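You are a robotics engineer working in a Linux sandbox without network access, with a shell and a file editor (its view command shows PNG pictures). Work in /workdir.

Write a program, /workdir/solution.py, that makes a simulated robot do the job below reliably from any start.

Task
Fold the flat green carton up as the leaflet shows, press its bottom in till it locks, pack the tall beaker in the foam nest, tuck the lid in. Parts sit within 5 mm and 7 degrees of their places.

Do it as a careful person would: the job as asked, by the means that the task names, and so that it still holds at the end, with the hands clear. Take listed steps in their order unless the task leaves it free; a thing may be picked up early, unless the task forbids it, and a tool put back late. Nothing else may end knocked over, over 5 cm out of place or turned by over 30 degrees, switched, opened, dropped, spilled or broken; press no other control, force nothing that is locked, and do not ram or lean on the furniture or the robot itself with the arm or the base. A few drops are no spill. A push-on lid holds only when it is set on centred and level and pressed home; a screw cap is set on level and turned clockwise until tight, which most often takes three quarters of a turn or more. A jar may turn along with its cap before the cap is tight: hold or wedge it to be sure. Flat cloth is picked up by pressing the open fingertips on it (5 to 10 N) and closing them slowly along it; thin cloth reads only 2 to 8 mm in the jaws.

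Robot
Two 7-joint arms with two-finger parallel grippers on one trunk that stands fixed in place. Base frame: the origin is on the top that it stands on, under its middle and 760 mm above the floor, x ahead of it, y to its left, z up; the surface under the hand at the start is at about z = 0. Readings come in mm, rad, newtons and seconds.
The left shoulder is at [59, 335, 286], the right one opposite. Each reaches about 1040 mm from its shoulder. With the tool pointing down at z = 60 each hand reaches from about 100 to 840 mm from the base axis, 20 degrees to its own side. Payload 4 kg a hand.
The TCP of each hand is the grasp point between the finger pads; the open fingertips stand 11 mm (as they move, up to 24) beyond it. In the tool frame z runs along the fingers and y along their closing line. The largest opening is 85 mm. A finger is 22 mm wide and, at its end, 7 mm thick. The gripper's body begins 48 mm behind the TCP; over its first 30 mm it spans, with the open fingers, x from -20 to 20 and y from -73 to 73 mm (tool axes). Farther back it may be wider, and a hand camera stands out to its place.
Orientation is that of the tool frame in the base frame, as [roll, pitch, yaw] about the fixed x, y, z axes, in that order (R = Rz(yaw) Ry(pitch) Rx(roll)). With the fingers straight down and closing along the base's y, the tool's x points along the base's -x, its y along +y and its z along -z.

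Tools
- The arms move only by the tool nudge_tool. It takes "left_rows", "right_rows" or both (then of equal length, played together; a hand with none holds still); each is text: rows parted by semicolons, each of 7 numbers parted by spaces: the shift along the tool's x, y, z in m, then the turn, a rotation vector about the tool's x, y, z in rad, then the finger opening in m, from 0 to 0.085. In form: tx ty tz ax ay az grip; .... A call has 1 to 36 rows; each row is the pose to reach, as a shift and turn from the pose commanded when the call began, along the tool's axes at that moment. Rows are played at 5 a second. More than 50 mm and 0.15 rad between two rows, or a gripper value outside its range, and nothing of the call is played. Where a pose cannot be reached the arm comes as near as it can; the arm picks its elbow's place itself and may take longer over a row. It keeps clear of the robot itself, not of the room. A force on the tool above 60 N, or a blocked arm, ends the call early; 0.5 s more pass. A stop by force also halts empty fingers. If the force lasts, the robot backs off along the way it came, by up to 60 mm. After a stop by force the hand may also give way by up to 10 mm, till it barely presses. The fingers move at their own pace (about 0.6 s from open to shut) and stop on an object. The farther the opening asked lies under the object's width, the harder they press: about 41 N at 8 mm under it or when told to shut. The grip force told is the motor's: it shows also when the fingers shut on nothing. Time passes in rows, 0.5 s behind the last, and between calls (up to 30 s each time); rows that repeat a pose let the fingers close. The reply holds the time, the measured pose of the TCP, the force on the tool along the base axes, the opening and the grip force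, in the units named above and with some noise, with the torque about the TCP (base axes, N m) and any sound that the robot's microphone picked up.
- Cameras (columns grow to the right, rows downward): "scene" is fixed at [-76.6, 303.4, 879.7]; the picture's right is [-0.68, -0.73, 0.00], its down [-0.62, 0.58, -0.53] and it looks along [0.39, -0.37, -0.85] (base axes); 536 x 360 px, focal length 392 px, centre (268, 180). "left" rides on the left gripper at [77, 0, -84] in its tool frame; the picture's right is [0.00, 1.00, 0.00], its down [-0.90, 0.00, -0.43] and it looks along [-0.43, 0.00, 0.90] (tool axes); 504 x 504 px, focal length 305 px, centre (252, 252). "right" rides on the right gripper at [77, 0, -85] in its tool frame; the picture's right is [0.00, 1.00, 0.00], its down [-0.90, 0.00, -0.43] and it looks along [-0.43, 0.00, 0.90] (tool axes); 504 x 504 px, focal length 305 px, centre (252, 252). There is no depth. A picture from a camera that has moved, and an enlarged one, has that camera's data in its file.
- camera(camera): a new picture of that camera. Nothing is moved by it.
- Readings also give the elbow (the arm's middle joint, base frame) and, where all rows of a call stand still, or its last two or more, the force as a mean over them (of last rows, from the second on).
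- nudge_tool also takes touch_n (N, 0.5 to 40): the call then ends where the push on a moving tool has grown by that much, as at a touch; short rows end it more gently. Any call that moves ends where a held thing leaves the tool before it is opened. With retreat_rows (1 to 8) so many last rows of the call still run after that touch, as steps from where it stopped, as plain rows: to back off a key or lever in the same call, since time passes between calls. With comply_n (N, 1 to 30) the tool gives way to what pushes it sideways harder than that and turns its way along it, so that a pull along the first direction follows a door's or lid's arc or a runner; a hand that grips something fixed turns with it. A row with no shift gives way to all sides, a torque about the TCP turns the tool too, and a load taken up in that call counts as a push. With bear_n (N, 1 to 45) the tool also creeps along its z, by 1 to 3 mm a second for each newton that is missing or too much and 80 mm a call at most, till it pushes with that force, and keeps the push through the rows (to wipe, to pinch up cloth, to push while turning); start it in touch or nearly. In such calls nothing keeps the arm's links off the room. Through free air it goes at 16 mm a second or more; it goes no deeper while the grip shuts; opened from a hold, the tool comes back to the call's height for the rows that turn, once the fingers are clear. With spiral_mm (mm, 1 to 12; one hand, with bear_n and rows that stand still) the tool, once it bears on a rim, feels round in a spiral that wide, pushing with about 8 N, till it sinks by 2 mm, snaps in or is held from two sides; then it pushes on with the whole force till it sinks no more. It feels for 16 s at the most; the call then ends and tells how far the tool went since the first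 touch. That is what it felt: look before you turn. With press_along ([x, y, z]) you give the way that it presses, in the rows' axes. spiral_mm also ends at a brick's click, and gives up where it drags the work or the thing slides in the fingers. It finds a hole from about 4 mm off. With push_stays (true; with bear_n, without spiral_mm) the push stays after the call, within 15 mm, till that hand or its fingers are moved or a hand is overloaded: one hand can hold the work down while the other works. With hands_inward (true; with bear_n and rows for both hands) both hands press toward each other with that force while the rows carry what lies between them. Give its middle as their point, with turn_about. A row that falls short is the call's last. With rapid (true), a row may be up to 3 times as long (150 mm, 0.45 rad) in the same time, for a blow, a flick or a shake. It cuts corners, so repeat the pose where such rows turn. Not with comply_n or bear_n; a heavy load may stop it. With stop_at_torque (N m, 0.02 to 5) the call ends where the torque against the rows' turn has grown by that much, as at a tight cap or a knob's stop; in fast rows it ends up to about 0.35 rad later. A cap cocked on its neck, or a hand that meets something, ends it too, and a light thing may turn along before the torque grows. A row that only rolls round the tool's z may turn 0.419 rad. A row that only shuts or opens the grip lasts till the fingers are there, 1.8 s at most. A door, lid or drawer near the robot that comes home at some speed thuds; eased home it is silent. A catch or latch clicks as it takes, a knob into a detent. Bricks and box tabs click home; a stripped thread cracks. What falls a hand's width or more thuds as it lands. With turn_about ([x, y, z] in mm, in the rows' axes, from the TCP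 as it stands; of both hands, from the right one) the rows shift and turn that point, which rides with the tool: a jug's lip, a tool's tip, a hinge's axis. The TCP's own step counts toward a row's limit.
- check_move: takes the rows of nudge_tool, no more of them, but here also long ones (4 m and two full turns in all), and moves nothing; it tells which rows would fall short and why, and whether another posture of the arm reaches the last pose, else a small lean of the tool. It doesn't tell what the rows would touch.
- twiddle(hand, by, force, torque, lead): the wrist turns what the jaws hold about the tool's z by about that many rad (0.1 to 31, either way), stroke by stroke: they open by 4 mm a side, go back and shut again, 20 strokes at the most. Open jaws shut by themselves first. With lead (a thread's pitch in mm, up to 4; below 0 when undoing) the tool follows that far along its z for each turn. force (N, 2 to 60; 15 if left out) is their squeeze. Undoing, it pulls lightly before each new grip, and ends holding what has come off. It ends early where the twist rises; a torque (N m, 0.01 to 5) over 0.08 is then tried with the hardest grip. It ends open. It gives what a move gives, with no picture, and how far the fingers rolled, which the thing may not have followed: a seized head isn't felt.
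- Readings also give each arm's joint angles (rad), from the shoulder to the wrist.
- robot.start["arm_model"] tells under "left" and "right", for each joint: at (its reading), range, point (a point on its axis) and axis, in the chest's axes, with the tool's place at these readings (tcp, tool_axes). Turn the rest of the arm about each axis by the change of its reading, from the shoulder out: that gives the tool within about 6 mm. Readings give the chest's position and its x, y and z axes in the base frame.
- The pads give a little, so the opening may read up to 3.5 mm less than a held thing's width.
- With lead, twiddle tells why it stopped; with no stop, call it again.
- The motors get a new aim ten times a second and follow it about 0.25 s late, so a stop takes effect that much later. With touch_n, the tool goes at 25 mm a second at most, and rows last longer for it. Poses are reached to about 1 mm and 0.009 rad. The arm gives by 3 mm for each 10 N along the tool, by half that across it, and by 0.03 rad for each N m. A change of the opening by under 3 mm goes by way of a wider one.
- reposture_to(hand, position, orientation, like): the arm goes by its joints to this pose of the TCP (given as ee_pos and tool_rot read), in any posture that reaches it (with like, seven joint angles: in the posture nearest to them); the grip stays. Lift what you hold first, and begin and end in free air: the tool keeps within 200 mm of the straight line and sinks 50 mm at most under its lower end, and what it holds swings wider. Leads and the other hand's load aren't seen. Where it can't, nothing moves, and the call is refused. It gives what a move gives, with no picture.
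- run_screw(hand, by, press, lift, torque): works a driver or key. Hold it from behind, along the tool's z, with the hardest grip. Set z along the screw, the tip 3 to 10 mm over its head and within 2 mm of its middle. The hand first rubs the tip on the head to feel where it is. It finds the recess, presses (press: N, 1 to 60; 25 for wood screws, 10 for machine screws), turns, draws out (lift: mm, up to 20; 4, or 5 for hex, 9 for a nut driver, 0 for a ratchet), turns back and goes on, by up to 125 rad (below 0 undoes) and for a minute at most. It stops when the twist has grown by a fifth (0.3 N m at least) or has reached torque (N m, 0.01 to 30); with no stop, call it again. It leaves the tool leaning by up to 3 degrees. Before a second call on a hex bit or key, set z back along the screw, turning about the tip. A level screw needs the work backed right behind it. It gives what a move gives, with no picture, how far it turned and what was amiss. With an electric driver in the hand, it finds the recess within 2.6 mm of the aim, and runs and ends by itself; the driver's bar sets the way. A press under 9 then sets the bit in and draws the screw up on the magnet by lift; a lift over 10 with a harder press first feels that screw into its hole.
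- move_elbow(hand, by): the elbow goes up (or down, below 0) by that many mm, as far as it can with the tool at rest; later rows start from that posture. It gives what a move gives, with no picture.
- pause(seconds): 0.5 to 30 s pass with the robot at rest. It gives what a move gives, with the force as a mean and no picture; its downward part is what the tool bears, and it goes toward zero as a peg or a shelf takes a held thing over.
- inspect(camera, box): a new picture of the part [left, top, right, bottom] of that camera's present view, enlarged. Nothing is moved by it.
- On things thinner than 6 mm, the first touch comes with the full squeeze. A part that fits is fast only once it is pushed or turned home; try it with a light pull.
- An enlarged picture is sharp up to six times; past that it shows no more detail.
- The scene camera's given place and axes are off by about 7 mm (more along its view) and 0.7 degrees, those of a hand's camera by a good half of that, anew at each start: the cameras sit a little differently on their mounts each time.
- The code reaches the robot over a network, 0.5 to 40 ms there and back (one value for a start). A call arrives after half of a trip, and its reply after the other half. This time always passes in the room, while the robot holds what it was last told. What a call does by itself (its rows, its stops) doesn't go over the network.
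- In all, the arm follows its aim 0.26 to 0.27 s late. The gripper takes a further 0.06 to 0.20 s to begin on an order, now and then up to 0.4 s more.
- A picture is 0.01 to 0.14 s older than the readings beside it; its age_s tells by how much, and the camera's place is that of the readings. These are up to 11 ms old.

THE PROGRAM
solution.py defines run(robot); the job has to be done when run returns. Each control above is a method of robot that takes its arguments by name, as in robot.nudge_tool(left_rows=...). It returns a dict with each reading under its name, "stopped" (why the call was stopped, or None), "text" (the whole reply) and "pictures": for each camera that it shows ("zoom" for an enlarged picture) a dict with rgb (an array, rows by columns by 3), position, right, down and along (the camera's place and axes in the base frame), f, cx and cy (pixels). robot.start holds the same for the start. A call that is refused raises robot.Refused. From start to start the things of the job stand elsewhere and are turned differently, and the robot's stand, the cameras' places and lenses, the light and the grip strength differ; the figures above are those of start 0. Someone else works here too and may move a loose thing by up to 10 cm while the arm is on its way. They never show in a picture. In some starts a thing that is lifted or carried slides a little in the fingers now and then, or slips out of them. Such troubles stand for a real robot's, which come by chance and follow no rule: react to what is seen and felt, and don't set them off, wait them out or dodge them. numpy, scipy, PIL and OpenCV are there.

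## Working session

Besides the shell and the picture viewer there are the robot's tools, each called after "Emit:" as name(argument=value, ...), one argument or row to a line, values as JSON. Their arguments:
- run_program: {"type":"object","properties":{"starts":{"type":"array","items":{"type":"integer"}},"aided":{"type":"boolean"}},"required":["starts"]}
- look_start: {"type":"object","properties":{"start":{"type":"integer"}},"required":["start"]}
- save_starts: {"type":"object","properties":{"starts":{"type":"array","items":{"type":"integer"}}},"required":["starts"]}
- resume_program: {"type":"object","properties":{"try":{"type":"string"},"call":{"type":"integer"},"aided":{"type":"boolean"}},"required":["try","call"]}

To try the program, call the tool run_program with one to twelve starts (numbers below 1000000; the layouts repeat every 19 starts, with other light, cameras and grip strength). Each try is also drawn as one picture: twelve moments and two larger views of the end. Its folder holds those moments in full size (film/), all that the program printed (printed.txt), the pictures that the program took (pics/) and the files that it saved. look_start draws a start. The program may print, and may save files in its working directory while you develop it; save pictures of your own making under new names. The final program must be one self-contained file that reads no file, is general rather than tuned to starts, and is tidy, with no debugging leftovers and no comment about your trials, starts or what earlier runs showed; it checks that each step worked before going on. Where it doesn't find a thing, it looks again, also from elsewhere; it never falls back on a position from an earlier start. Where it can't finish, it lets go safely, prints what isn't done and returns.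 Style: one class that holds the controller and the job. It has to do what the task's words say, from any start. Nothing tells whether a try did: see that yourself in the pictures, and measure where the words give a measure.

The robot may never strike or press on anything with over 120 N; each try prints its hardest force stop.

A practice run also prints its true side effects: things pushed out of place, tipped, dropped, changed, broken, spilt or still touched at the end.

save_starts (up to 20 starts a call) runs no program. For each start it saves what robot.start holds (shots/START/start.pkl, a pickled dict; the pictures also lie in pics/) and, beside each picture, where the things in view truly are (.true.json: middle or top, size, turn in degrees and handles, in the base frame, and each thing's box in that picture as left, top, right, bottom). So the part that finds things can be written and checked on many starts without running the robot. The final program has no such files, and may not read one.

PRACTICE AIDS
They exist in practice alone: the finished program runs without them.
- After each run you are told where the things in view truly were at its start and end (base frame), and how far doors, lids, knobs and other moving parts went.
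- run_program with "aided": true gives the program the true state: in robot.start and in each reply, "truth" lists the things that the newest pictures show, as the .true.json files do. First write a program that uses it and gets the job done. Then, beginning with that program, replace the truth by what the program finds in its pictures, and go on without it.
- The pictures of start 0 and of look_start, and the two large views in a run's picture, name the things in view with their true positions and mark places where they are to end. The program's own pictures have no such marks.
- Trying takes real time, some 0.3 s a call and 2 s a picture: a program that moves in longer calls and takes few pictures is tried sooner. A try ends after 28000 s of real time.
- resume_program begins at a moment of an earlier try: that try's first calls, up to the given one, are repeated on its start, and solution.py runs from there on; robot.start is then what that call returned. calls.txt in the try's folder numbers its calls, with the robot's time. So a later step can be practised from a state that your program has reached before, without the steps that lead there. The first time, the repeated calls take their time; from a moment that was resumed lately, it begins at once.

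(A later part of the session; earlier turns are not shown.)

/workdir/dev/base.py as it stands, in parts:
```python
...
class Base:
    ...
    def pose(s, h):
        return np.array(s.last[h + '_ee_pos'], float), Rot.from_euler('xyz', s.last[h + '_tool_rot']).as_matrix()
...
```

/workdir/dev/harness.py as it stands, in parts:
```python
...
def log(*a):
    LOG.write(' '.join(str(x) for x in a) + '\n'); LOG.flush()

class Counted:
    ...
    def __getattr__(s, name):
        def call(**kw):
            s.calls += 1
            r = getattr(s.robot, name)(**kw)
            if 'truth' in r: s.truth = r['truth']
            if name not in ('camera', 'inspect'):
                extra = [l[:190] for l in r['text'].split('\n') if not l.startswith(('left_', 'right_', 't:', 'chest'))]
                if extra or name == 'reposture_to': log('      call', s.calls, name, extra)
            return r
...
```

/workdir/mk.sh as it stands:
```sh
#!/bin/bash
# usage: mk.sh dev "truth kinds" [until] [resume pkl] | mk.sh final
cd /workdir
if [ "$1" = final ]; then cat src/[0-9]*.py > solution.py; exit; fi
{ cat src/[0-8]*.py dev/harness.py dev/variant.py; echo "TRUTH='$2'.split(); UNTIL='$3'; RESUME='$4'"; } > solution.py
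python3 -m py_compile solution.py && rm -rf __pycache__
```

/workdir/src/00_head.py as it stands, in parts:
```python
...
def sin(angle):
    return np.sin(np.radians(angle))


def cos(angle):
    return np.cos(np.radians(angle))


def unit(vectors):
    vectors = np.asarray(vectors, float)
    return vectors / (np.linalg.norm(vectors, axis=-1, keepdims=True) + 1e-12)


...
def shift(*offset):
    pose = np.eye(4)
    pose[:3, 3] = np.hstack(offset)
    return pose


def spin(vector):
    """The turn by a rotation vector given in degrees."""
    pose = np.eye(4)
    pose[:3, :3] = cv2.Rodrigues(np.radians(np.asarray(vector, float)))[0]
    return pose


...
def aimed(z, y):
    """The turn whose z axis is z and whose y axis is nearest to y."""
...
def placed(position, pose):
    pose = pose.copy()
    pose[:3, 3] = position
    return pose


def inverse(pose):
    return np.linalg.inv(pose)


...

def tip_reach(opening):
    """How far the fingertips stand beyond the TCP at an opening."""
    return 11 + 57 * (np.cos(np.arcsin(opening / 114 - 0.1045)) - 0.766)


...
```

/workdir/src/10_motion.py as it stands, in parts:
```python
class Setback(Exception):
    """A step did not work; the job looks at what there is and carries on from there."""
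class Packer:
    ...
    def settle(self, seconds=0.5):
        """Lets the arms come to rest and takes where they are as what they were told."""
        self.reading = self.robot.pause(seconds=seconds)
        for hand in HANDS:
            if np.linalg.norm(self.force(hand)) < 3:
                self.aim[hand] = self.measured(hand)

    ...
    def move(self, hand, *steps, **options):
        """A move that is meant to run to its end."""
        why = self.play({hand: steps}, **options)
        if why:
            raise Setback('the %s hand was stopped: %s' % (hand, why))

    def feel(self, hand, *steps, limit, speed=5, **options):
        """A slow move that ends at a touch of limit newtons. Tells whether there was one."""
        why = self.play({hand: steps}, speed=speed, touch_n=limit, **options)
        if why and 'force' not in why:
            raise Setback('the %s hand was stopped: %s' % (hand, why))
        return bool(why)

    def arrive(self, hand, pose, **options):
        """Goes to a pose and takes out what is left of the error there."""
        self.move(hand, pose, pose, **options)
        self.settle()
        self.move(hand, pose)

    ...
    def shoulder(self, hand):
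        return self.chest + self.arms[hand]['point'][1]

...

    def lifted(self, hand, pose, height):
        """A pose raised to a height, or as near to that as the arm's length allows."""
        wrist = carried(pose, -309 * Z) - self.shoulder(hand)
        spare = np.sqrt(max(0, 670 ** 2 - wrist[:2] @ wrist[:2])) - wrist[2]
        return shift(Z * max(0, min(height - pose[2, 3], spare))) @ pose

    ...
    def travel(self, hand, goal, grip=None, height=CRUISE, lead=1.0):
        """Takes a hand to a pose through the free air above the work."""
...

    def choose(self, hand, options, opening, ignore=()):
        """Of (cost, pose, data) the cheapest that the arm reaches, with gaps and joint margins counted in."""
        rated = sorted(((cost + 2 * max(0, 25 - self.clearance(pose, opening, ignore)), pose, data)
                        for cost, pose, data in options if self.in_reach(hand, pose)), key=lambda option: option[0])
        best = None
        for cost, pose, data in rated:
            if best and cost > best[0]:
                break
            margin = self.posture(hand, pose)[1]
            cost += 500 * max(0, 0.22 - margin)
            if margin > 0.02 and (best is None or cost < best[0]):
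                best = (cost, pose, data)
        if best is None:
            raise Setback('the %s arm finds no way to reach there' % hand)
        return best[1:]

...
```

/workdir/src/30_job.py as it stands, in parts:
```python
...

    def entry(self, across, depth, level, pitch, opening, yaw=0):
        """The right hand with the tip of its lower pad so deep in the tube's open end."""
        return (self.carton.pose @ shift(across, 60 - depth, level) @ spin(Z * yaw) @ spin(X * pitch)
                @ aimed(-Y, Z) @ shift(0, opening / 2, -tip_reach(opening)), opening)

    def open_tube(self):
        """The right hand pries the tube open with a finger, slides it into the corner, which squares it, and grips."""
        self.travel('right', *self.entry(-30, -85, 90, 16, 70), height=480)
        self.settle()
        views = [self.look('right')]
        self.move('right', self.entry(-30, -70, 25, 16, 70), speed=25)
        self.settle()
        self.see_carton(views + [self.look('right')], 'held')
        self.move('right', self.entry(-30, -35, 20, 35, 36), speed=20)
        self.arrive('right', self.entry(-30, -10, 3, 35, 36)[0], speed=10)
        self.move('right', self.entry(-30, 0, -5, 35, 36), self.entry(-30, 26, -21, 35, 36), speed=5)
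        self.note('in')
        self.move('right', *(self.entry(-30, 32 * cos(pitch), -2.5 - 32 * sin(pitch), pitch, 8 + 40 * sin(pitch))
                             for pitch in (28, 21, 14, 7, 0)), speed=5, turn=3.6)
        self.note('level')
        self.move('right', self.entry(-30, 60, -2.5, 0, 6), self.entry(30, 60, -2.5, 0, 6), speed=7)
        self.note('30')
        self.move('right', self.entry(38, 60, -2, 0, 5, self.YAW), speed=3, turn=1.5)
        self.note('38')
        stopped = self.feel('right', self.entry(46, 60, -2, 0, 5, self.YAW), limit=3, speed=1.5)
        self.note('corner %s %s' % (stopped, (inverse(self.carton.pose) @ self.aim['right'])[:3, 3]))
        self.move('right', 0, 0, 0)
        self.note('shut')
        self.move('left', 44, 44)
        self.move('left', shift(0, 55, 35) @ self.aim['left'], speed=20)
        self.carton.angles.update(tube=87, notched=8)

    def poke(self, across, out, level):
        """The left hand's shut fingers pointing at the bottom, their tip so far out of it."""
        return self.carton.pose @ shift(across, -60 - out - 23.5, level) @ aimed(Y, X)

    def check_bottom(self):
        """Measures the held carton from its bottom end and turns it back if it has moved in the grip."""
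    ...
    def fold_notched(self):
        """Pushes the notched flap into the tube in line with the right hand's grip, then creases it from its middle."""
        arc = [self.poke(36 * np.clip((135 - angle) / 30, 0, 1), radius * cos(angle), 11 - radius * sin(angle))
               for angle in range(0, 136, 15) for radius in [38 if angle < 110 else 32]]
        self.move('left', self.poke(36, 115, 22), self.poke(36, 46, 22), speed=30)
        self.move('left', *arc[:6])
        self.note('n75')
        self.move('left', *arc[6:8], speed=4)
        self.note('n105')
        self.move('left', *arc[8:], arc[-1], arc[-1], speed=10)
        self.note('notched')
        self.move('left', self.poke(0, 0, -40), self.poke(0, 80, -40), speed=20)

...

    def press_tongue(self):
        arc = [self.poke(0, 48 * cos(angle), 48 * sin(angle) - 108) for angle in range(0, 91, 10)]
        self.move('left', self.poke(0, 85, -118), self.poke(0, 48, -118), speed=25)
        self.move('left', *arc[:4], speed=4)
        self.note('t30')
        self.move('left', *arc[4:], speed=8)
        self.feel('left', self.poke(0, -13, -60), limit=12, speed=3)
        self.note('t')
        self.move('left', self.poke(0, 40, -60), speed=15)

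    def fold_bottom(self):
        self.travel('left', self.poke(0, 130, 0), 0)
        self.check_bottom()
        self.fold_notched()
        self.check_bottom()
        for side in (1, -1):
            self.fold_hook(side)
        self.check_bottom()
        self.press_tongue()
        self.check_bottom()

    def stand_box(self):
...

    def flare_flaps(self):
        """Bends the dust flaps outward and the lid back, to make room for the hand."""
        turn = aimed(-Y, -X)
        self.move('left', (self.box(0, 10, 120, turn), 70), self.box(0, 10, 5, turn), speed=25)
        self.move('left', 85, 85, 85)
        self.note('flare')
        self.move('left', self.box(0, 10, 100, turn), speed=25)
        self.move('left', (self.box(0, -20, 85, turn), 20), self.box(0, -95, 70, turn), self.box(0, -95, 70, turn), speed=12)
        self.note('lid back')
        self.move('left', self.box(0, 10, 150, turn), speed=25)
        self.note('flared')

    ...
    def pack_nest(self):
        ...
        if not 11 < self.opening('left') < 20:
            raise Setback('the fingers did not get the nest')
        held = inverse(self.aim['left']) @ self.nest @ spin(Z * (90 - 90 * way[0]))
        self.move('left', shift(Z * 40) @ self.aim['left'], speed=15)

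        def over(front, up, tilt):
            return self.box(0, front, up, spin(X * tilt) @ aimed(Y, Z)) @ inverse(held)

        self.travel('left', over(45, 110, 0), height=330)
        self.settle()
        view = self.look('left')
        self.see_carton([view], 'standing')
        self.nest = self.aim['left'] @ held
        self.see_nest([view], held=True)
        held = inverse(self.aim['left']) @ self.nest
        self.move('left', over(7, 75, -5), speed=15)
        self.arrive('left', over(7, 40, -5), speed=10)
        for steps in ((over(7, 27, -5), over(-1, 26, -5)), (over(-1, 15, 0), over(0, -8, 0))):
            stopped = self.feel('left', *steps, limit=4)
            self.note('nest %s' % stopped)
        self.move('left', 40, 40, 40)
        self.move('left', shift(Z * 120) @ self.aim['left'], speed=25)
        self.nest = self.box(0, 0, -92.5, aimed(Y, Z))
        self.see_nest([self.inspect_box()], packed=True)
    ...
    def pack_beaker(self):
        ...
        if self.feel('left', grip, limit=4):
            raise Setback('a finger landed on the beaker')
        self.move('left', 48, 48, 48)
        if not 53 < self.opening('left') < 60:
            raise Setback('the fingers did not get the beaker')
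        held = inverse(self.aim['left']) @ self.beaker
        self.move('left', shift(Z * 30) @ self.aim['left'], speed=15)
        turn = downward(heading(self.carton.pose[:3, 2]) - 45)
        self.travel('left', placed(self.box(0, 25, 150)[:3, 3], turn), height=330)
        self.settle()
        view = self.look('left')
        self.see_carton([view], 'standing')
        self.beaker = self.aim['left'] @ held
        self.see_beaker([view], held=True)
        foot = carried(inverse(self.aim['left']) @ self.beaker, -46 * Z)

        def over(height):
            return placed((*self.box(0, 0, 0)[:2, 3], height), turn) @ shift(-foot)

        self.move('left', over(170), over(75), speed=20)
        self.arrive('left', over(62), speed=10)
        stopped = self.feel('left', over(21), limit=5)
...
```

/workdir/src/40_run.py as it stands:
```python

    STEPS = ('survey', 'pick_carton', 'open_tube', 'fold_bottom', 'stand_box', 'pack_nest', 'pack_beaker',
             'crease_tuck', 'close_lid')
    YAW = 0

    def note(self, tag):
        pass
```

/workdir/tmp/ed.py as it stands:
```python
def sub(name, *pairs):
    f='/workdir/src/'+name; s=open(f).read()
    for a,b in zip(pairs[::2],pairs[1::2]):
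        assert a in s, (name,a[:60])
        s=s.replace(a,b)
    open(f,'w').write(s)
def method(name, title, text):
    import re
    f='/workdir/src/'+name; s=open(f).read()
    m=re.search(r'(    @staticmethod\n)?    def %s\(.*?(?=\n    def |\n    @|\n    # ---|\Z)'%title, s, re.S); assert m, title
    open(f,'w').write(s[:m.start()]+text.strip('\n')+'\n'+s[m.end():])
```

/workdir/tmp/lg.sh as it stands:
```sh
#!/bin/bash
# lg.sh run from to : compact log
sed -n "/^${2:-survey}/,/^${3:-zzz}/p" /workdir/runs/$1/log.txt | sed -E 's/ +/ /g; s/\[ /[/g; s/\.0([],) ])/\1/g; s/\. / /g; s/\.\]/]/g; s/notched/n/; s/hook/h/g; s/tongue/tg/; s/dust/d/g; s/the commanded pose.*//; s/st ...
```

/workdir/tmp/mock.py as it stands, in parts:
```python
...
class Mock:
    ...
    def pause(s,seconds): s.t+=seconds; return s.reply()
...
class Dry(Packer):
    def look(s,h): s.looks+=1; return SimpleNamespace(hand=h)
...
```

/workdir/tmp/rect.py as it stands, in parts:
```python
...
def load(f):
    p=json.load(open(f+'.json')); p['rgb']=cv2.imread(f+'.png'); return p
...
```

```bash
cd /workdir; f(){ tmp/lg.sh "$@" | sed -E "s/ op [0-9. ]+//; s/ c[0-9]+ t[0-9]+//; s/\(\[[0-9, -]+\], (-?[0-9]+), ([0-9]+)\)/(\1,\2)/"; }; f 035_start1 open_tube zzz 200; echo; f 035_start5 open_tube zzz 170 | grep -v "see held\|^ h \|n75\|t30" | head -34; echo;  f 035_start14 open_tube zzz 190 | grep -v "see held\|^ h \|n75\|t30\|^ in\|level\| 30 "
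```

```text
open_tube call 40 t 63.9
 call 41 nudge_tool ["right joints allow a turn about the tool's z of: [0.175, -5.76]"]
 call 44 nudge_tool ["right joints allow a turn about the tool's z of: [0.349, -5.585]"]
 see held [-2 -0 -6] [-6 0 -0] n=15 tube=9 (175,6) F [0.2 -0.2 -0.1] [0 -0.3 0 ]
 call 47 nudge_tool ["right joints allow a turn about the tool's z of: [0.349, -5.76]"]
 call 48 nudge_tool ["right joints allow a turn about the tool's z of: [0.349, -5.76]"]
 call 50 nudge_tool ["right joints allow a turn about the tool's z of: [0.349, -5.76]"]
 call 51 nudge_tool ["right joints allow a turn about the tool's z of: [0.349, -5.76]"]
 in h1=7 lid=-3 n=16 tube=16 (175,8) F [0.4 0.1 -0.4] [0.1 -0.2 -0.5]
 call 52 nudge_tool ["right joints allow a turn about the tool's z of: [0.873, -5.061]"]
 level lid=-10 n=16 tube=27 (175,8) F [0.4 0.6 -0.5] [-0.2 -0.2 0.4]
 call 53 nudge_tool ["right joints allow a turn about the tool's z of: [1.047, -4.887]"]
 30 d1=-10 lid=-3 n=16 tube=73 (175,7) F [0.5 -0.3 -0.8] [0.2 0.7 0.4]
 call 54 nudge_tool ["right joints allow a turn about the tool's z of: [1.047, -4.887]"]
 38 d1=-8 lid=-3 n=16 tube=81 (175,7) F [-0.7 0.8 0.4] [1 -0.7 -0.1]
 call 55 nudge_tool ["right joints allow a turn about the tool's z of: [1.047, -4.887]"]
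 corner False [46 24.2 0.5] d1=-15 lid=-3 n=15 tube=90 (174,7) F [-2.5 -0.8 -0.2] [3.2 1.1 0.1]
 call 56 nudge_tool ["right joints allow a turn about the tool's z of: [1.047, -4.887]"]
 shut d1=-13 lid=-2 n=14 tube=91 (174,6) F [-2.9 -0.3 0.3] [2.7 0.4 -0.1]
 call 57 nudge_tool ["left joints allow a turn about the tool's z of: [2.269, -4.363]"]
 call 58 nudge_tool ["left joints allow a turn about the tool's z of: [2.094, -4.363]"]
fold_bottom call 58 t 88.2
 call 59 nudge_tool ["left joints allow a turn about the tool's z of: [0.873, -5.411]"]
 call 60 move_elbow ['left hand out of reach, approached as far as the arm can: row 1']
 call 61 nudge_tool ["left joints allow a turn about the tool's z of: [0.698, -5.585]"]
 see held [4 0 0] [1 -0 -2] d1=-13 lid=-2 n=5 tube=91 (173,6) F [-0.1 0 -0 ] [-0.2 -0.3 0.1]
 call 64 nudge_tool ["right joints allow a turn about the tool's z of: [0.873, -5.061]"]
 call 65 nudge_tool ["left joints allow a turn about the tool's z of: [0.524, -5.76]"]
 see held [-1 1 1] [-1 1 -0] d1=-13 lid=-2 n=5 tube=91 (175,1) F [-0 -0 -0.1] [0.1 0 -0.3]
 call 68 nudge_tool ["left joints allow a turn about the tool's z of: [0.698, -5.411]"]
 call 69 nudge_tool ["left joints allow a turn about the tool's z of: [0.524, -5.585]"]
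 n75 d1=-12 lid=-2 n=70 tube=91 (175,0) F [-0.2 0.5 -0.1] [-0.3 -0.9 -0.8]
 call 70 nudge_tool ["left joints allow a turn about the tool's z of: [0.524, -5.585]"]
 n105 d1=-12 lid=-2 n=112 tube=91 (175,0) F [0.4 0 0.1] [-0.4 -1 -0.2]
 call 71 nudge_tool ["left joints allow a turn about the tool's z of: [0.524, -5.411]"]
 n d1=-12 lid=-2 notched=168 tube=91 (174,1) F [-1.6 1.3 -0.6] [1.9 -1.5 3 ]
 call 72 nudge_tool ["left joints allow a turn about the tool's z of: [2.793, -5.585]"]
 call 73 nudge_tool ["left joints allow a turn about the tool's z of: [2.618, -5.76]"]
 see held [1 0 0] [0 -1 -0] d1=-11 lid=-2 n=89 tube=91 (175,0) F [0 0.1 0.1] [-0.2 0.1 -0.4]
 call 76 nudge_tool ["left joints allow a turn about the tool's z of: [0.349, -5.76]"]
 call 77 nudge_tool ["left joints allow a turn about the tool's z of: [0.349, -5.76]"]
 h d1=-10 h1=162 lid=-2 n=120 tube=91 (175,1) F [0.4 -0.1 0.2] [-0.4 -0.1 0.1]
 call 78 nudge_tool ["left joints allow a turn about the tool's z of: [0.524, -5.76]"]
 call 79 nudge_tool ["left joints allow a turn about the tool's z of: [2.443, -5.585]"]
 call 80 nudge_tool ["left joints allow a turn about the tool's z of: [0.524, -5.585]"]
 h d1=-9 h1=84 h2=144 lid=-2 n=119 tube=88 (173,1) F [-3.5 0.9 1 ] [3.2 -1 -0.9]
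 call 81 nudge_tool ["left joints allow a turn about the tool's z of: [0.524, -5.76]"]
 call 82 nudge_tool ["left joints allow a turn about the tool's z of: [2.618, -5.76]"]
 see held [0 -0 0] [-0 0 -1] d1=-7 h1=84 h2=74 lid=-2 n=90 tube=89 (174,1) F [0.2 -0 0.1] [0.2 -0.1 -0.6]
 call 85 nudge_tool ["left joints allow a turn about the tool's z of: [2.443, -5.76]"]
 call 86 nudge_tool ["left joints allow a turn about the tool's z of: [0.524, -5.76]"]
 t30 d1=-4 h1=85 h2=77 lid=-2 n=90 tg=20 tube=92 (174,2) F [-0.2 3.9 -4.6] [-0.4 -4.1 4.4]
 call 87 nudge_tool ["left joints allow a turn about the tool's z of: [0.524, -5.585]"]
 call 88 nudge_tool ["left joints allow a turn about the tool's z of: [0.524, -5.585]"]
 t d1=-6 h1=112 h2=112 lid=-2 n=120 tg=108 tube=89 (174,0) F [0.4 0.6 -0.3] [-0.1 -2.2 0.1]
 call 89 nudge_tool ["left joints allow a turn about the tool's z of: [0.524, -5.585]"]
 call 90 nudge_tool ["left joints allow a turn about the tool's z of: [2.618, -5.76]"]
 see held [0 -0 -0] [1 -0 -0] d1=-6 h1=87 h2=88 lid=-2 n=90 tg=51 tube=89 (174,0) F [0 -0.1 0.1] [-0.1 -0.1 -0.4]
stand_box call 92 t 142.3
 call 93 nudge_tool ["left joints allow a turn about the tool's z of: [3.316, -3.142]"]
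 call 94 nudge_tool ["right joints allow a turn about the tool's z of: [1.745, -5.236]"]
 call 95 nudge_tool ["right joints allow a turn about the tool's z of: [4.363, -2.443]"]
 call 96 nudge_tool ["right joints allow a turn about the tool's z of: [5.411, -1.571]"]
 call 97 move_elbow ['right hand out of reach, approached as far as the arm can: row 1']
 call 98 nudge_tool ["right joints allow a turn about the tool's z of: [5.411, -1.396]"]
 call 99 move_elbow ['right hand out of reach, approached as far as the arm can: row 1']
 call 101 nudge_tool ["right joints allow a turn about the tool's z of: [5.411, -1.222]", "row 9 (right hand): the force on the tool changed by as much as was asked; 
 down d1=-6 h1=90 h2=90 n=92 tg=89 tube=89 (180,90) F [-0 0.2 0.3] [0 0.1 0.2]
 call 103 nudge_tool ["right joints allow a turn about the tool's z of: [5.411, -1.222]"]
 call 104 nudge_tool ["right joints allow a turn about the tool's z of: [5.411, -1.222]"]
 call 105 nudge_tool ["right joints allow a turn about the tool's z of: [3.142, -2.793]"]
 call 106 nudge_tool ["right joints allow a turn about the tool's z of: [2.967, -3.142]"]
pack_nest call 106 t 183.4
 call 107 nudge_tool ["left joints allow a turn about the tool's z of: [4.538, -1.571]"]
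 see standing [-2 55 -103] [-61 0 0] n=92 tube=89 (180,29) F [0.2 0.2 -0.1] [0 0 0.2]
 call 110 nudge_tool ['left hand out of reach, approached as far as the arm can: row 13 (row 13: joint 6 at its end (1 is at the shoulder); short by 12 mm and 0.052 rad)', "left joints allow a turn ab
 SHORT [('left', [1.25, 1.22, 0.62, 0.74, 0.09, 2.05, -2.33], array([388.2, -11.3, 174.6]))]
SETBACK the left hand was stopped: a row fell short
 fail nest beaker d1=-4 n=92 tube=89 (180,29) F [0.1 0.2 -0.2] [0.1 -0.3 0.1]('nest', [159, 25, 32], 0) ('beaker', [333, -46, 54], 0)
 end nest beaker d1=-4 n=92 tube=89 (180,29) F [0.1 0.2 -0.2] [0.1 -0.3 0.1]('nest', [159, 25, 32], 0) ('beaker', [333, -46, 54], 0)

open_tube call 43 t 76.9
 call 44 nudge_tool ["right joints allow a turn about the tool's z of: [0.175, -5.76]"]
 call 47 nudge_tool ["right joints allow a turn about the tool's z of: [0.524, -5.585]"]
 call 50 nudge_tool ["right joints allow a turn about the tool's z of: [0.349, -5.76]"]
 call 51 nudge_tool ["right joints allow a turn about the tool's z of: [0.349, -5.76]"]
 call 53 nudge_tool ["right joints allow a turn about the tool's z of: [0.349, -5.76]"]
 call 54 nudge_tool ["right joints allow a turn about the tool's z of: [0.349, -5.76]"]
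 in lid=-3 n=15 tube=15 (175,6) F [0.2 0.6 -0.2] [-0.2 -0.4 0.2]
 call 55 nudge_tool ["right joints allow a turn about the tool's z of: [0.873, -5.061]"]
 level d1=-2 lid=-10 n=14 tube=28 (175,5) F [-0.1 0.4 -0.5] [0.8 0 0.3]
 call 56 nudge_tool ["right joints allow a turn about the tool's z of: [1.047, -5.061]"]
 30 d1=-11 lid=-4 n=15 tube=72 (175,6) F [-0.6 0.4 -0.5] [0.5 0.5 -0.4]
 call 57 nudge_tool ["right joints allow a turn about the tool's z of: [1.047, -5.061]"]
 38 d1=-7 lid=-3 n=14 tube=80 (174,5) F [-0.6 0.4 -0.3] [0.4 0.4 -1.6]
 call 58 nudge_tool ["right joints allow a turn about the tool's z of: [1.047, -4.887]"]
 corner False [46 24.2 0.5] d1=-16 lid=-3 n=13 tube=89 (173,5) F [-2.6 -1.3 -1 ] [2.5 0.5 0.4]
 call 59 nudge_tool ["right joints allow a turn about the tool's z of: [1.047, -4.887]"]
 shut d1=-15 lid=-2 n=12 tube=90 (173,3) F [-2.1 -0.8 0.5] [2.2 0.5 -0.2]
 call 60 nudge_tool ["left joints allow a turn about the tool's z of: [2.269, -4.363]"]
 call 61 nudge_tool ["left joints allow a turn about the tool's z of: [2.094, -4.538]"]
fold_bottom call 61 t 101.9
 call 62 nudge_tool ["left joints allow a turn about the tool's z of: [0.698, -5.411]"]
 call 63 nudge_tool ["left joints allow a turn about the tool's z of: [0.524, -5.585]"]
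 call 66 nudge_tool ["left joints allow a turn about the tool's z of: [0.698, -5.411]"]
 call 67 nudge_tool ["left joints allow a turn about the tool's z of: [0.524, -5.585]"]
 call 68 nudge_tool ["left joints allow a turn about the tool's z of: [0.524, -5.585]"]
 n105 d1=-14 lid=-2 n=114 tube=91 (173,4) F [1 0.3 -0.2] [-1.5 -0.5 -0.1]
 call 69 nudge_tool ["left joints allow a turn about the tool's z of: [0.698, -5.411]"]
 n d1=-10 lid=-2 notched=169 tube=87 (171,5) F [-0.8 1.4 -0.8] [0.9 -1.7 2.2]
 call 70 nudge_tool ["left joints allow a turn about the tool's z of: [0.698, -5.585]"]
 call 71 nudge_tool ["left joints allow a turn about the tool's z of: [0.524, -5.585]"]
 call 74 nudge_tool ["right joints allow a turn about the tool's z of: [0.873, -5.061]"]
 call 75 nudge_tool ["left joints allow a turn about the tool's z of: [0.524, -5.76]"]
 call 78 nudge_tool ["left joints allow a turn about the tool's z of: [0.349, -5.934]"]

open_tube call 33 t 53.0
 call 34 nudge_tool ["right joints allow a turn about the tool's z of: [0.175, -5.76]"]
 call 37 nudge_tool ["right joints allow a turn about the tool's z of: [0.349, -5.585]"]
 call 40 nudge_tool ["right joints allow a turn about the tool's z of: [0.175, -5.934]"]
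 call 41 nudge_tool ["right joints allow a turn about the tool's z of: [0.175, -5.934]"]
 call 43 nudge_tool ["right joints allow a turn about the tool's z of: [0.175, -5.934]"]
 call 44 nudge_tool ["right joints allow a turn about the tool's z of: [0.175, -5.934]"]
 call 45 nudge_tool ["right joints allow a turn about the tool's z of: [0.873, -5.236]"]
 call 46 nudge_tool ["right joints allow a turn about the tool's z of: [0.873, -5.061]"]
 call 47 nudge_tool ["right joints allow a turn about the tool's z of: [0.873, -5.061]"]
 38 d1=-8 lid=-3 n=11 tube=81 (175,2) F [-1.2 -0.2 -1 ] [0.8 0.8 0.2]
 call 48 nudge_tool ["right joints allow a turn about the tool's z of: [0.873, -5.061]"]
 corner False [46 24.2 0.5] d1=-17 lid=-3 n=11 tube=91 (174,2) F [-4 -0.4 -0.2] [3.8 1.2 -0.4]
 call 49 nudge_tool ["right joints allow a turn about the tool's z of: [0.873, -5.061]"]
 shut d1=-16 lid=-2 n=11 tube=92 (174,1) F [-3.8 -0.7 0.5] [3.7 0.8 0.1]
 call 50 nudge_tool ["left joints allow a turn about the tool's z of: [2.094, -4.363]"]
 call 51 nudge_tool ["left joints allow a turn about the tool's z of: [2.443, -4.538]"]
fold_bottom call 51 t 78.0
 call 52 nudge_tool ["left joints allow a turn about the tool's z of: [0.698, -5.411]"]
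 call 53 nudge_tool ["left joints allow a turn about the tool's z of: [0.524, -5.76]"]
 call 56 nudge_tool ["left joints allow a turn about the tool's z of: [0.698, -5.411]"]
 call 57 nudge_tool ["left joints allow a turn about the tool's z of: [0.524, -5.585]"]
 call 58 nudge_tool ["left joints allow a turn about the tool's z of: [0.524, -5.585]"]
 n105 d1=-15 lid=-2 n=112 tube=91 (174,1) F [-0.1 1 0 ] [-0.7 -0.6 -0.5]
 call 59 nudge_tool ["left joints allow a turn about the tool's z of: [0.524, -5.411]"]
 n d1=-14 lid=-2 notched=168 tube=92 (173,2) F [-1.2 1.2 -0.8] [1.1 -1.5 2.7]
 call 60 nudge_tool ["left joints allow a turn about the tool's z of: [0.524, -5.585]"]
 call 61 nudge_tool ["left joints allow a turn about the tool's z of: [0.524, -5.76]"]
 call 64 nudge_tool ["left joints allow a turn about the tool's z of: [0.349, -5.76]"]
 call 65 nudge_tool ["left joints allow a turn about the tool's z of: [0.349, -5.76]"]
 call 66 nudge_tool ["left joints allow a turn about the tool's z of: [0.524, -5.76]"]
 call 67 nudge_tool ["left joints allow a turn about the tool's z of: [0.698, -5.411]"]
 call 68 nudge_tool ["left joints allow a turn about the tool's z of: [0.524, -5.585]"]
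 call 69 nudge_tool ["left joints allow a turn about the tool's z of: [0.524, -5.76]"]
 call 70 nudge_tool ["left joints allow a turn about the tool's z of: [0.524, -5.76]"]
 call 73 nudge_tool ["left joints allow a turn about the tool's z of: [0.349, -5.76]"]
 call 74 nudge_tool ["left joints allow a turn about the tool's z of: [0.524, -5.76]"]
 call 75 nudge_tool ["left joints allow a turn about the tool's z of: [0.524, -5.585]"]
 call 76 nudge_tool ["left joints allow a turn about the tool's z of: [0.524, -5.585]"]
 t d1=-14 h1=116 h2=116 lid=-2 n=103 tg=111 tube=91 (173,1) F [0.5 0.9 -1.4] [0 -0.9 0.1]
 call 77 nudge_tool ["left joints allow a turn about the tool's z of: [0.524, -5.585]"]
 call 78 nudge_tool ["left joints allow a turn about the tool's z of: [0.524, -5.585]"]
stand_box call 80 t 127.9
 call 81 nudge_tool ["left joints allow a turn about the tool's z of: [3.316, -3.665]"]
 call 82 nudge_tool ["right joints allow a turn about the tool's z of: [1.745, -5.236]"]
 call 83 nudge_tool ["right joints allow a turn about the tool's z of: [4.363, -2.443]"]
 call 84 nudge_tool ["right joints allow a turn about the tool's z of: [5.411, -1.571]"]
 call 85 move_elbow ['right hand out of reach, approached as far as the arm can: row 1']
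 call 86 nudge_tool ["right joints allow a turn about the tool's z of: [5.236, -1.222]"]
 call 87 move_elbow ['right hand out of reach, approached as far as the arm can: row 1']
 call 89 nudge_tool ["right joints allow a turn about the tool's z of: [5.411, -1.222]", "row 7 (right hand): the force on the tool changed by as much as was asked; 
 down d1=-13 h1=90 h2=90 n=90 tg=90 tube=89 (180,90) F [0 0.2 -0.1] [-0.3 -0.3 0.6]
 call 91 nudge_tool ["right joints allow a turn about the tool's z of: [5.411, -1.222]"]
 call 92 nudge_tool ["right joints allow a turn about the tool's z of: [5.236, -1.047]"]
 call 93 nudge_tool ["right joints allow a turn about the tool's z of: [3.142, -2.793]"]
 call 94 nudge_tool ["right joints allow a turn about the tool's z of: [2.967, -3.142]"]
pack_nest call 94 t 167.1
 call 95 nudge_tool ["left joints allow a turn about the tool's z of: [4.538, -1.571]"]
 see standing [10 4 11] [-0 8 0] d1=-10 (-172,90) F [0.4 -0.1 -0 ] [0.1 0.2 -0.1]
 call 98 nudge_tool ["left joints allow a turn about the tool's z of: [6.283, -2.443]"]
 call 99 nudge_tool ["left joints allow a turn about the tool's z of: [6.283, -2.443]"]
 flare d1=-14 d2=-4 h1=90 h2=90 n=90 tg=90 tube=89 (-172,92) F [0.1 0.3 0.1] [0.1 0 0.1]
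 call 100 nudge_tool ["left joints allow a turn about the tool's z of: [6.283, -1.222]"]
 call 101 nudge_tool ["left joints allow a turn about the tool's z of: [6.283, -2.094]"]
 lid back d1=-10 h1=90 h2=90 lid=-4 tg=90 tube=89 (-171,72) F [-0.3 0.5 -0.9] [-0.9 -0.1 -1.1]
 call 102 nudge_tool ["left joints allow a turn about the tool's z of: [5.061, -1.222]"]
 flared d1=-10 tube=89 (-171,90) F [-0.1 0.5 -0.5] [-0.3 0.1 0.3]
 call 103 nudge_tool ["left joints allow a turn about the tool's z of: [2.618, -3.491]"]
 call 104 nudge_tool ["left joints allow a turn about the tool's z of: [0.873, -5.411]"]
 see nest [0 0 0] d1=-10 h2=90 n=90 tg=90 tube=89 (-171,90) F [0.2 0.2 0.1] [-0.2 0.1 -0.3]('nest', [159, 147, 32], 0)
 call 107 nudge_tool ["left joints allow a turn about the tool's z of: [2.793, -6.283]"]
 call 109 nudge_tool ["left joints allow a turn about the tool's z of: [2.793, -6.283]"]
 call 110 nudge_tool ["left joints allow a turn about the tool's z of: [2.443, -6.283]"]
 call 111 nudge_tool ["left joints allow a turn about the tool's z of: [2.443, -6.283]"]
 call 112 nudge_tool ["left joints allow a turn about the tool's z of: [2.793, -6.283]"]
 call 113 nudge_tool ["left joints allow a turn about the tool's z of: [2.967, -3.316]"]
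 call 114 nudge_tool ["left joints allow a turn about the tool's z of: [3.142, -2.793]"]
 see standing [3 0 -0] [-0 1 0] d1=-10 tube=89 (-171,90) F [0.1 0.1 0.2] [-0 0.2 0.1]
 see nest [-0 -2 2] d1=-10 tube=89 (-171,90) F [0.1 0.1 0.2] [-0 0.2 0.1]('nest', [394, 280, 234], 1)
 call 117 nudge_tool ["left joints allow a turn about the tool's z of: [3.665, -2.443]"]
 call 118 nudge_tool ["left joints allow a turn about the tool's z of: [3.84, -2.443]"]
 call 120 nudge_tool ["left joints allow a turn about the tool's z of: [3.84, -2.443]"]
 call 121 nudge_tool ["left joints allow a turn about the tool's z of: [4.887, -2.443]"]
 nest False d1=-70 h2=90 n=90 tg=90 tube=89 (-166,88) F [0.1 0.1 0.1] [0 0 0.5]('nest', [393, 235, 151], 7)
 call 122 nudge_tool ["left joints allow a turn about the tool's z of: [4.887, -2.618]", "row 5 (left hand): the force on the tool changed by as much as was asked; 
 nest True d1=-83 h2=90 n=90 tg=90 tube=89 (-167,90) F [0.2 0.4 0.7] [-0.2 -0.1 0.2]('nest', [393, 235, 141], 7)
 call 124 nudge_tool ["left joints allow a turn about the tool's z of: [4.887, -2.618]"]
 call 125 nudge_tool ["left joints allow a turn about the tool's z of: [3.491, -2.618]"]
 call 126 nudge_tool ["left joints allow a turn about the tool's z of: [4.538, -1.396]"]
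 see standing [-18 -4 -0] [0 7 0] d1=-44 (-164,90) F [0.1 0.1 0.1] [0 -0.2 -0.2]
 see nest [24 4 23] d1=-44 (-164,90) F [0.1 0.1 0.1] [0 -0.2 -0.2]('nest', [419, 241, 55], 90)
pack_beaker call 128 t 227.7
 call 129 nudge_tool ["left joints allow a turn about the tool's z of: [6.283, -0.349]"]
 see beaker [-30 19 -17] d1=-44 h1=90 tube=89 (-164,90) F [-0 -0 -0.3] [-0.2 -0.3 0.2]('beaker', [321, 110, 37], 89)
 call 132 nudge_tool ["left joints allow a turn about the tool's z of: [6.283, -1.571]"]
 call 134 nudge_tool ["left joints allow a turn about the tool's z of: [6.283, -1.571]"]
 call 135 nudge_tool ["left joints allow a turn about the tool's z of: [6.283, -1.571]"]
 call 136 nudge_tool ["left joints allow a turn about the tool's z of: [6.283, -1.571]"]
SETBACK the fingers did not get the beaker
 fail nest beaker d1=-44 h1=90 h2=90 n=90 tg=90 tube=89 (-164,90) F [-0 -0.2 1.3] [0.1 -0.1 -0.1]('nest', [419, 241, 55], 90) ('beaker', [320, 110, 3
 end nest beaker d1=-44 h1=90 h2=90 n=90 tg=90 tube=89 (-164,90) F [-0 -0.2 1.3] [0.1 -0.1 -0.1]('nest', [419, 241, 55], 90) ('beaker', [320, 110, 35
```

```bash
cd /workdir; python3 - <<'E'
f='/workdir/dev/harness.py'; s=open(f).read()
s=s.replace("if not l.startswith(('left_', 'right_', 't:', 'chest'))]","if not l.startswith(('left_', 'right_', 't:', 'chest')) and 'joints allow' not in l and name != 'move_elbow' and 'as much as was asked' not in l]")
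open(f,'w').write(s)
E
cat > tmp/lg.sh <<'E'
#!/bin/bash
# lg.sh run from to width [exclude regex]: compact log
sed -n "/^${2:-survey}/,/^${3:-zzz}/p" /workdir/runs/$1/log.txt | grep -v "joints allow" | sed -E 's/ +/ /g; s/\[ /[/g; s/\.0([],) ])/\1/g; s/\. / /g; s/\.\]/]/g; s/notched=/n=/; s/hook/h/g; s/tongue=/tg=/; s/dust/d/g; s/the commanded pose.*//; s/stopped in row/row/; s/ op [0-9. ]+/ /; s/ t[0-9]+ / /; s/, /,/g; s/\[-?0(\.[0-9])? -?0(\.[0-9])? -?0(\.[0-9])? ?\]/0/g; s/ (h1|h2|n|tg)=90//g; s/ tube=(89|90)//' | grep -Ev "${5:-zzzz}" | cut -c1-${4:-170}
E
ls runs/035_start14/film runs/035_start14/pics | head -50 | tr '\n' ' '; tmp/lg.sh 035_start5 fold_bottom pack_nest 150 "see held|n75|n105"
```

```text
runs/035_start14/film: 00_0s.png 01_26s.png 02_39s.png 03_58s.png 04_77s.png 05_89s.png 06_111s.png 07_127s.png 08_156s.png 09_187s.png 10_210s.png 11_238s.png  runs/035_start14/pics: 000_left.json 000_left.png 000_right.json 000_right.png 000_scene.json 000_scene.png 003_left.json 003_left.png 004_right.json 004_right.png 008_left.json 008_left.png 009_right.json 009_right.png 012_left.json 012_left.png 013_right.json 013_right.png 017_left.json 017_left.png 018_right.json 018_right.png 027_left.json 027_left.png 043_right.json 043_right.png 047_right.json 047_right.png 067_left.json 067_left.png 077_left.json 077_left.png 088_left.json 088_left.png 098_left.json fold_bottom call 61 t 101.9
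 notched c69 d1=-10 lid=-2 n=169 tube=87 ([419,-42,316],171,5) F [-0.8 1.4 -0.8] [0.9 -1.7 2.2] 
 h c79 d1=-4 h1=161 lid=-2 n=120 tube=91 ([415,-47,315],174,1) F 0 0 
 h c82 d1=-4 h1=84 h2=137 lid=-3 n=116 ([422,-52,316],169,1) F [-2 1 0] [1.9 -0.8 -0.7] 
 c92 t150 d1=-4 h1=83 h2=74 lid=-3 tg=16 tube=91 ([419,-46,320],174,3) F [1.5 5.8 -6.7] [-1.5 -6.1 6.1] 
 t c94 d1=-4 h1=96 h2=96 lid=-3 n=102 tg=95 ([419,-56,316],171,1) F [-0.9 2 -1.1] [-0.4 -1.7 0 ] 
stand_box call 98 t 158.0
 call 103 move_elbow ['right hand out of reach,approached as far as the arm can: row 1']
 call 105 move_elbow ['right hand out of reach,approached as far as the arm can: row 1']
 down c108 d1=-4 n=96 tg=89 ([354,171,60],-179,90) F 0 0 
pack_nest call 112 t 197.2
```

View /workdir/runs/035_start14/film.png

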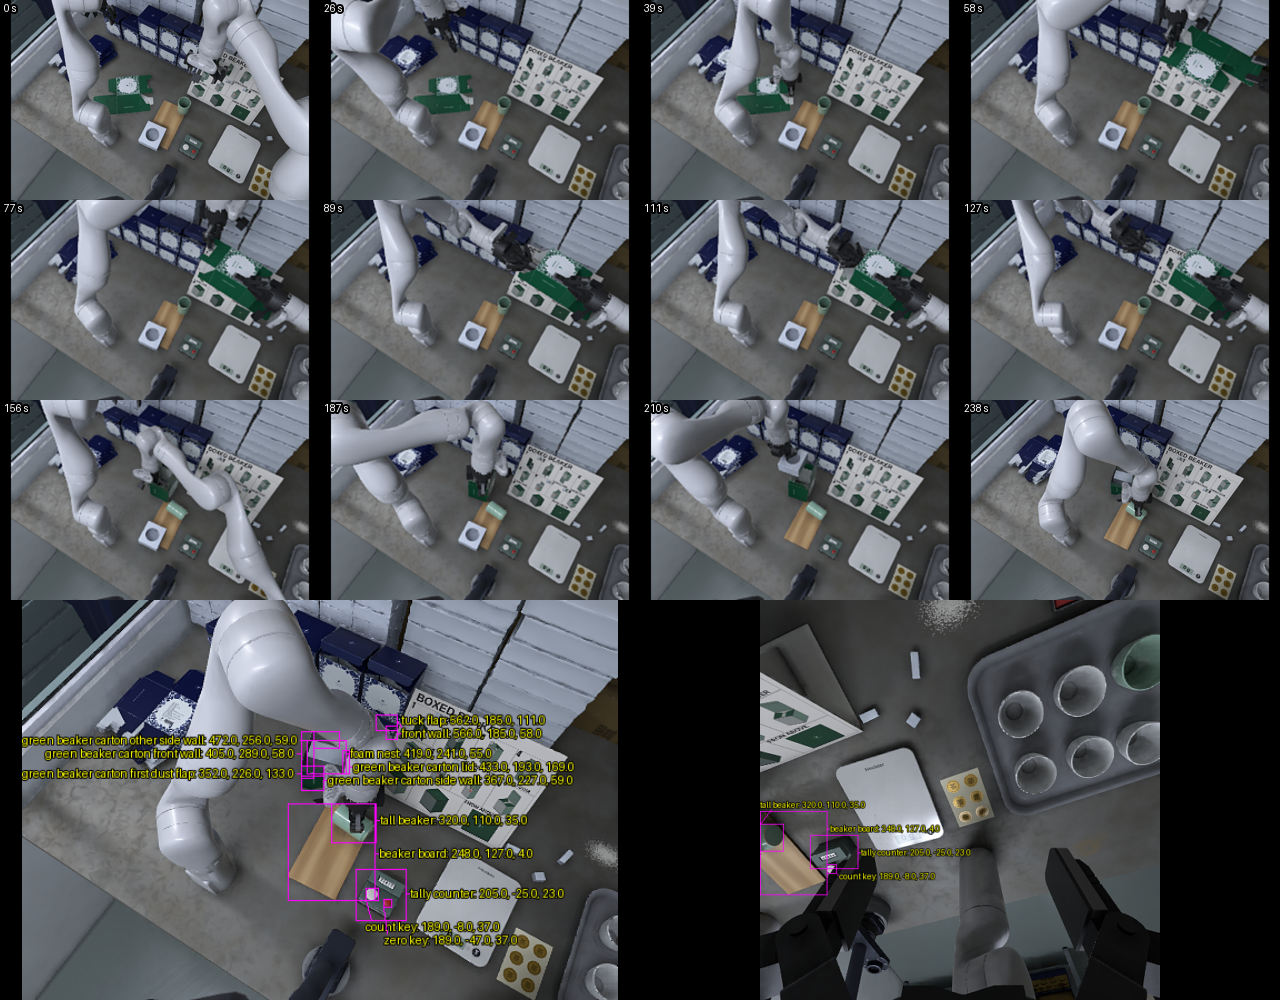

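```bash
cd /workdir; ls runs/035_start14/pics/*.png | tail -5 | tr '\n' ' '; python3 - <<'E'
import pickle,glob,cv2,numpy as np
np.set_printoptions(precision=2,suppress=True)
fs=sorted(glob.glob('runs/035_start14/see_1[01]*')); print(fs)
d=pickle.load(open([f for f in fs if 'nest' in f][1],'rb')); print(d['state']['aim']['left']); print(d['pose'])
a=cv2.imdecode(d['views'][0]['rgb'],1)[...,::-1]
b=cv2.imread('runs/035_start14/film/10_210s.png'); b=cv2.resize(b[20:220,160:360],(504,504),interpolation=cv2.INTER_CUBIC)
cv2.imwrite('tmp/a.png',np.clip(np.hstack([a,b])*1.4,0,255))
E
```

```text
runs/035_start14/pics/119_left.png runs/035_start14/pics/130_left.png runs/035_start14/pics/142_left.png runs/035_start14/pics/155_left.png runs/035_start14/pics/158_left.png ['runs/035_start14/see_106_nest.pkl', 'runs/035_start14/see_116_carton.pkl', 'runs/035_start14/see_116_nest.pkl']
[[  0.98   0.13   0.17 385.4 ]
 [  0.13  -0.99   0.03 317.9 ]
 [  0.17  -0.01  -0.98 262.9 ]
 [  0.     0.     0.     1.  ]]
[[ -0.99   0.    -0.16 386.82]
 [ -0.16  -0.     0.99 286.34]
 [  0.     1.     0.    64.  ]
 [  0.     0.     0.     1.  ]][ WARN:0@0.042] global loadsave.cpp:1063 imwrite_ Unsupported depth image for selected encoder is fallbacked to CV_8U.
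```

View /workdir/tmp/a.png

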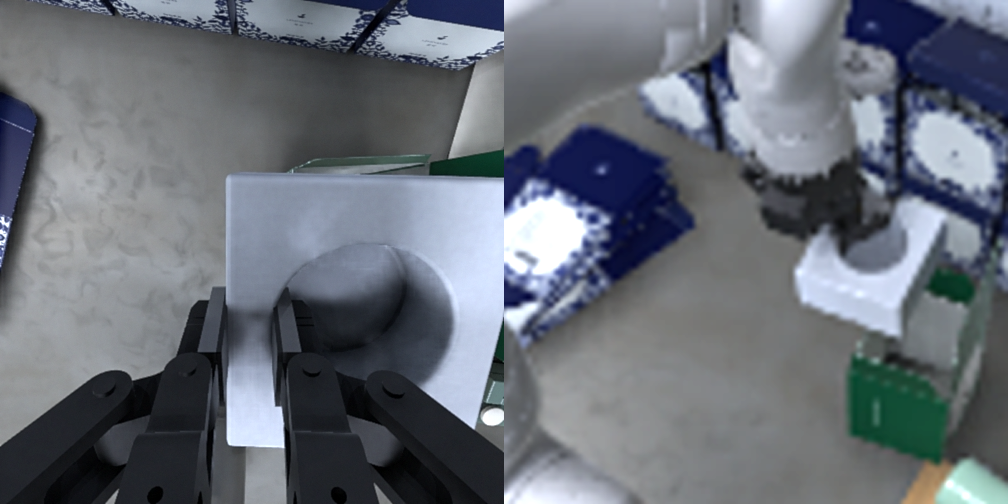

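```bash
cd /workdir
python3 - <<'E'
import sys; sys.path.insert(0,'/workdir/tmp')
from ed import *
sub('10_motion.py', "def lifted(self, hand, pose, height):", "def lifted(self, hand, pose, height, reach=670):", "670 ** 2 - wrist", "reach ** 2 - wrist",
"< 715", "< 718")
sub('30_job.py', "self.entry(46, 60, -2, 0, 5, self.YAW), limit=3", "self.entry(45.5, 60, -2, 0, 5), limit=3", "self.entry(38, 60, -2, 0, 5, self.YAW), speed=3, turn=1.5", "self.entry(38, 60, -2, 0, 5), speed=3",
"        self.note('in')\n","","        self.note('level')\n","","        self.note('30')\n","","        self.note('38')\n","",
"        self.note('corner %s %s' % (stopped, (inverse(self.carton.pose) @ self.aim['right'])[:3, 3]))\n","", "stopped = self.feel('right', self.entry(45.5", "self.feel('right', self.entry(45.5",
"        self.note('n75')\n","","        self.note('n105')\n","",
"opening, yaw=0):","opening):"," @ spin(Z * yaw) @ spin(X * pitch)"," @ spin(X * pitch)")
sub('40_run.py',"    YAW = 0\n","")
method('30_job.py','press_tongue','''
    def press_tongue(self, depth):
        """Folds the tongue over the hooked flaps and presses the bottom in until the tab slips under the notch."""
        arc = [self.poke(12, 48 * cos(angle), 48 * sin(angle) - 108) for angle in range(0, 91, 10)]
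        self.move('left', self.poke(12, 85, -118), self.poke(12, 48, -118), speed=25)
        self.move('left', *arc[:4], speed=4)
        self.note('t30')
        self.move('left', *arc[4:], speed=8)
        self.feel('left', self.poke(12, -depth, -60), limit=12, speed=3)
        self.note('tongue')
        self.move('left', self.poke(12, 40, -60), speed=15)
''')
sub('30_job.py', """        self.press_tongue()
        self.check_bottom()
""", """        for depth in (18, 21, 24):
            self.press_tongue(depth)
            self.check_bottom()
            if self.carton.angles['tongue'] > 80:
                return
        raise Setback('the bottom did not lock')
""")
method('30_job.py','stand_box','''
    def box_spots(self, spots):
        """A cost for each spot on the table as a place for the box."""
        outline = np.array([(x, y, 0) for x in np.linspace(-56, 56, 15) for y in np.linspace(-51, 51, 15)])
        room = self.room(self.free, spots[:, None] + outline).min(1)
        costs = 0.05 * abs(spots - [385, 210, 0]).sum(1) - np.minimum(room, 40) - 4 * np.minimum(room, 10)
        for thing in (self.nest, self.beaker):
            costs += 0.5 * np.maximum(0, 180 - np.linalg.norm((spots - thing[:3, 3])[:, :2], axis=1))
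        return costs

    def stand_box(self):
        """Sets the box down on bare table, its front to the left."""
        held = inverse(self.carton.pose) @ self.aim['right']
        spots = np.array([(x, y, 0) for x in range(340, 431, 15) for y in range(40, 290, 5)], float)
        boxes = [shift(spot + [0, 49.5, 60.5]) @ aimed(Y, Z) for spot in spots]
        options = [(cost, shift(Z * 15) @ box @ held, box) for cost, box in zip(self.box_spots(spots), boxes)]
        above, box = self.choose('right', options, 0, wanted=0.1)
        self.travel('left', shift(Y * (box[1, 3] - 250)) @ self.PARK['left'], 85, height=400)
        self.travel('right', placed((350, min(20, box[1, 3] - 170), 390), above), lead=0.35)
        self.move('right', *(self.lifted('right', shift(-back * Y) @ above, 200 + back, 708) for back in (120, 80, 40, 0)),
                  speed=30)
        self.arrive('right', above, speed=20)
        self.feel('right', shift(-20 * Z) @ above, limit=2, speed=3)
        self.note('down')
        self.move('right', 16, 16)
        free = shift(14 * X) @ self.aim['right']
        lean = spin(unit(np.cross(Z, self.shoulder('right') - free[:3, 3])) * 14)
        self.move('right', free, 50, placed(free[:3, 3] + 30 * Z, lean @ free), placed(free[:3, 3] + 95 * Z, lean @ free),
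                  placed(free[:3, 3] + 170 * Z, lean @ lean @ free), speed=15, turn=5)
        self.travel('right', self.PARK['right'], 85, height=380)
        self.carton.pose = box
        self.carton.angles.update(tube=90)
''')
sub('10_motion.py', "def choose(self, hand, options, opening, ignore=()):", "def choose(self, hand, options, opening, ignore=(), wanted=0.22):", "0.22 - margin", "wanted - margin")
method('30_job.py','flare_flaps','''
    def overlook(self, turn):
        """Looks straight down into the box past what the left hand holds, with the tool turned this way."""
        self.travel('left', placed((*self.box(0, 0, 0)[:2, 3], 430), turn) @ shift(-self.MOUNT[:3, 3]), height=340)
        self.settle()
        return self.look('left')

    def flare_flaps(self):
        """Bends both dust flaps outward at once by opening the hand between them."""
        turn = aimed(-Y, -X)
        self.travel('left', self.box(0, 10, 120, turn), 40)
        self.move('left', self.box(0, 10, -8, turn), speed=25)
        self.move('left', 55, 65, 75, 85, 85)
        self.reading = self.robot.pause(seconds=3)
        self.note('flare')
        self.move('left', 40, 40, self.box(0, 10, 130, turn), speed=25)
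''')
sub('30_job.py', """        self.travel('left', over(45, 110, 0), height=330)
        self.settle()
        view = self.look('left')
""", """        view = self.overlook(over(0, 0, 0))
""", "self.move('left', over(7, 75, -5), speed=15)", "self.move('left', over(25, 160, 0), over(7, 75, -5), speed=20)",
"""        self.travel('left', placed(self.box(0, 25, 150)[:3, 3], turn), height=330)
        self.settle()
        view = self.look('left')
""", """        view = self.overlook(turn)
""", """        def over(height):
            return placed((*self.box(0, 0, 0)[:2, 3], height), turn) @ shift(-foot)

        self.move('left', over(170), over(75), speed=20)
""", """        def over(height, front=0):
            return placed((*self.box(0, front, 0)[:2, 3], height), turn) @ shift(-foot)

        self.move('left', over(255, 25), over(170, 14), over(75, 14), speed=20)
""")
E
./mk.sh dev "things carton nest beaker" ""; tail -22 tmp/mock.py | head -14 | cut -c1-220;  python3 tmp/mock.py 0 1 5 14 2>&1 | tail -12 | cut -c1-250
```

```text
        T=s.TABLE; yb=s.T.get('beaker board',{'centre':[0,s.nest[1,3]-20]})['centre'][1]
        f=(T[...,0]<555)&(T[...,1]>yb+65)&(T[...,1]<yb+430)|inside(s.FOOTPRINT*1.04,carried(inverse(s.carton.pose),T)[...,:2])
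        return cv2.distanceTransform(np.uint8(f),cv2.DIST_L2,5)*5
    def find_things(s,v):
        T=s.T; t=T.get('green beaker carton',dict(centre=[210,190,0],yaw=0))
        s.carton=SimpleNamespace(pose=shift(t['centre'])@spin(Z*t['yaw'])@shift(96.8,0,8),angles=dict(tube=4,notched=0,hook1=0,hook2=0,tongue=0,dust1=0,dust2=0,lid=0,tuck=0))
        n=T.get('foam nest',dict(centre=[200,-50,32],yaw=10)); s.nest=shift(n['centre'])@spin(Z*n['yaw'])
        b=T.get('tall beaker',dict(centre=[350,-50,54],tilt=0)); s.beaker=shift(b['centre'])@spin(Y*b['tilt'])
        if b['tilt']>20 and False: s.beaker=shift(340,-100,54)
    def see_carton(s,v,mode,**k):
        if s.robot.step=='crease_tuck' or s.robot.step=='close_lid': s.carton.angles.update(lid=-28,tuck=70)
    def see_nest(s,*a,**k): pass
    def see_beaker(s,*a,**k): pass
    def plan_pick(s,w):
0 137 80 17 0,0,1,-15 | pick_carton:llimit -0.01 [367.  27. 251.] q7 | fold_bottom SETBACK the bottom did not lock
1 147 86 18 45,-30,1,-22 | 0,0,1,-22 | fold_bottom SETBACK the bottom did not lock
5 144 84 18 195,-30,1,-8 | 0,0,1,-8 | fold_bottom SETBACK the bottom did not lock
14 133 78 17 0,0,1,0 | fold_bottom SETBACK the bottom did not lock
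```

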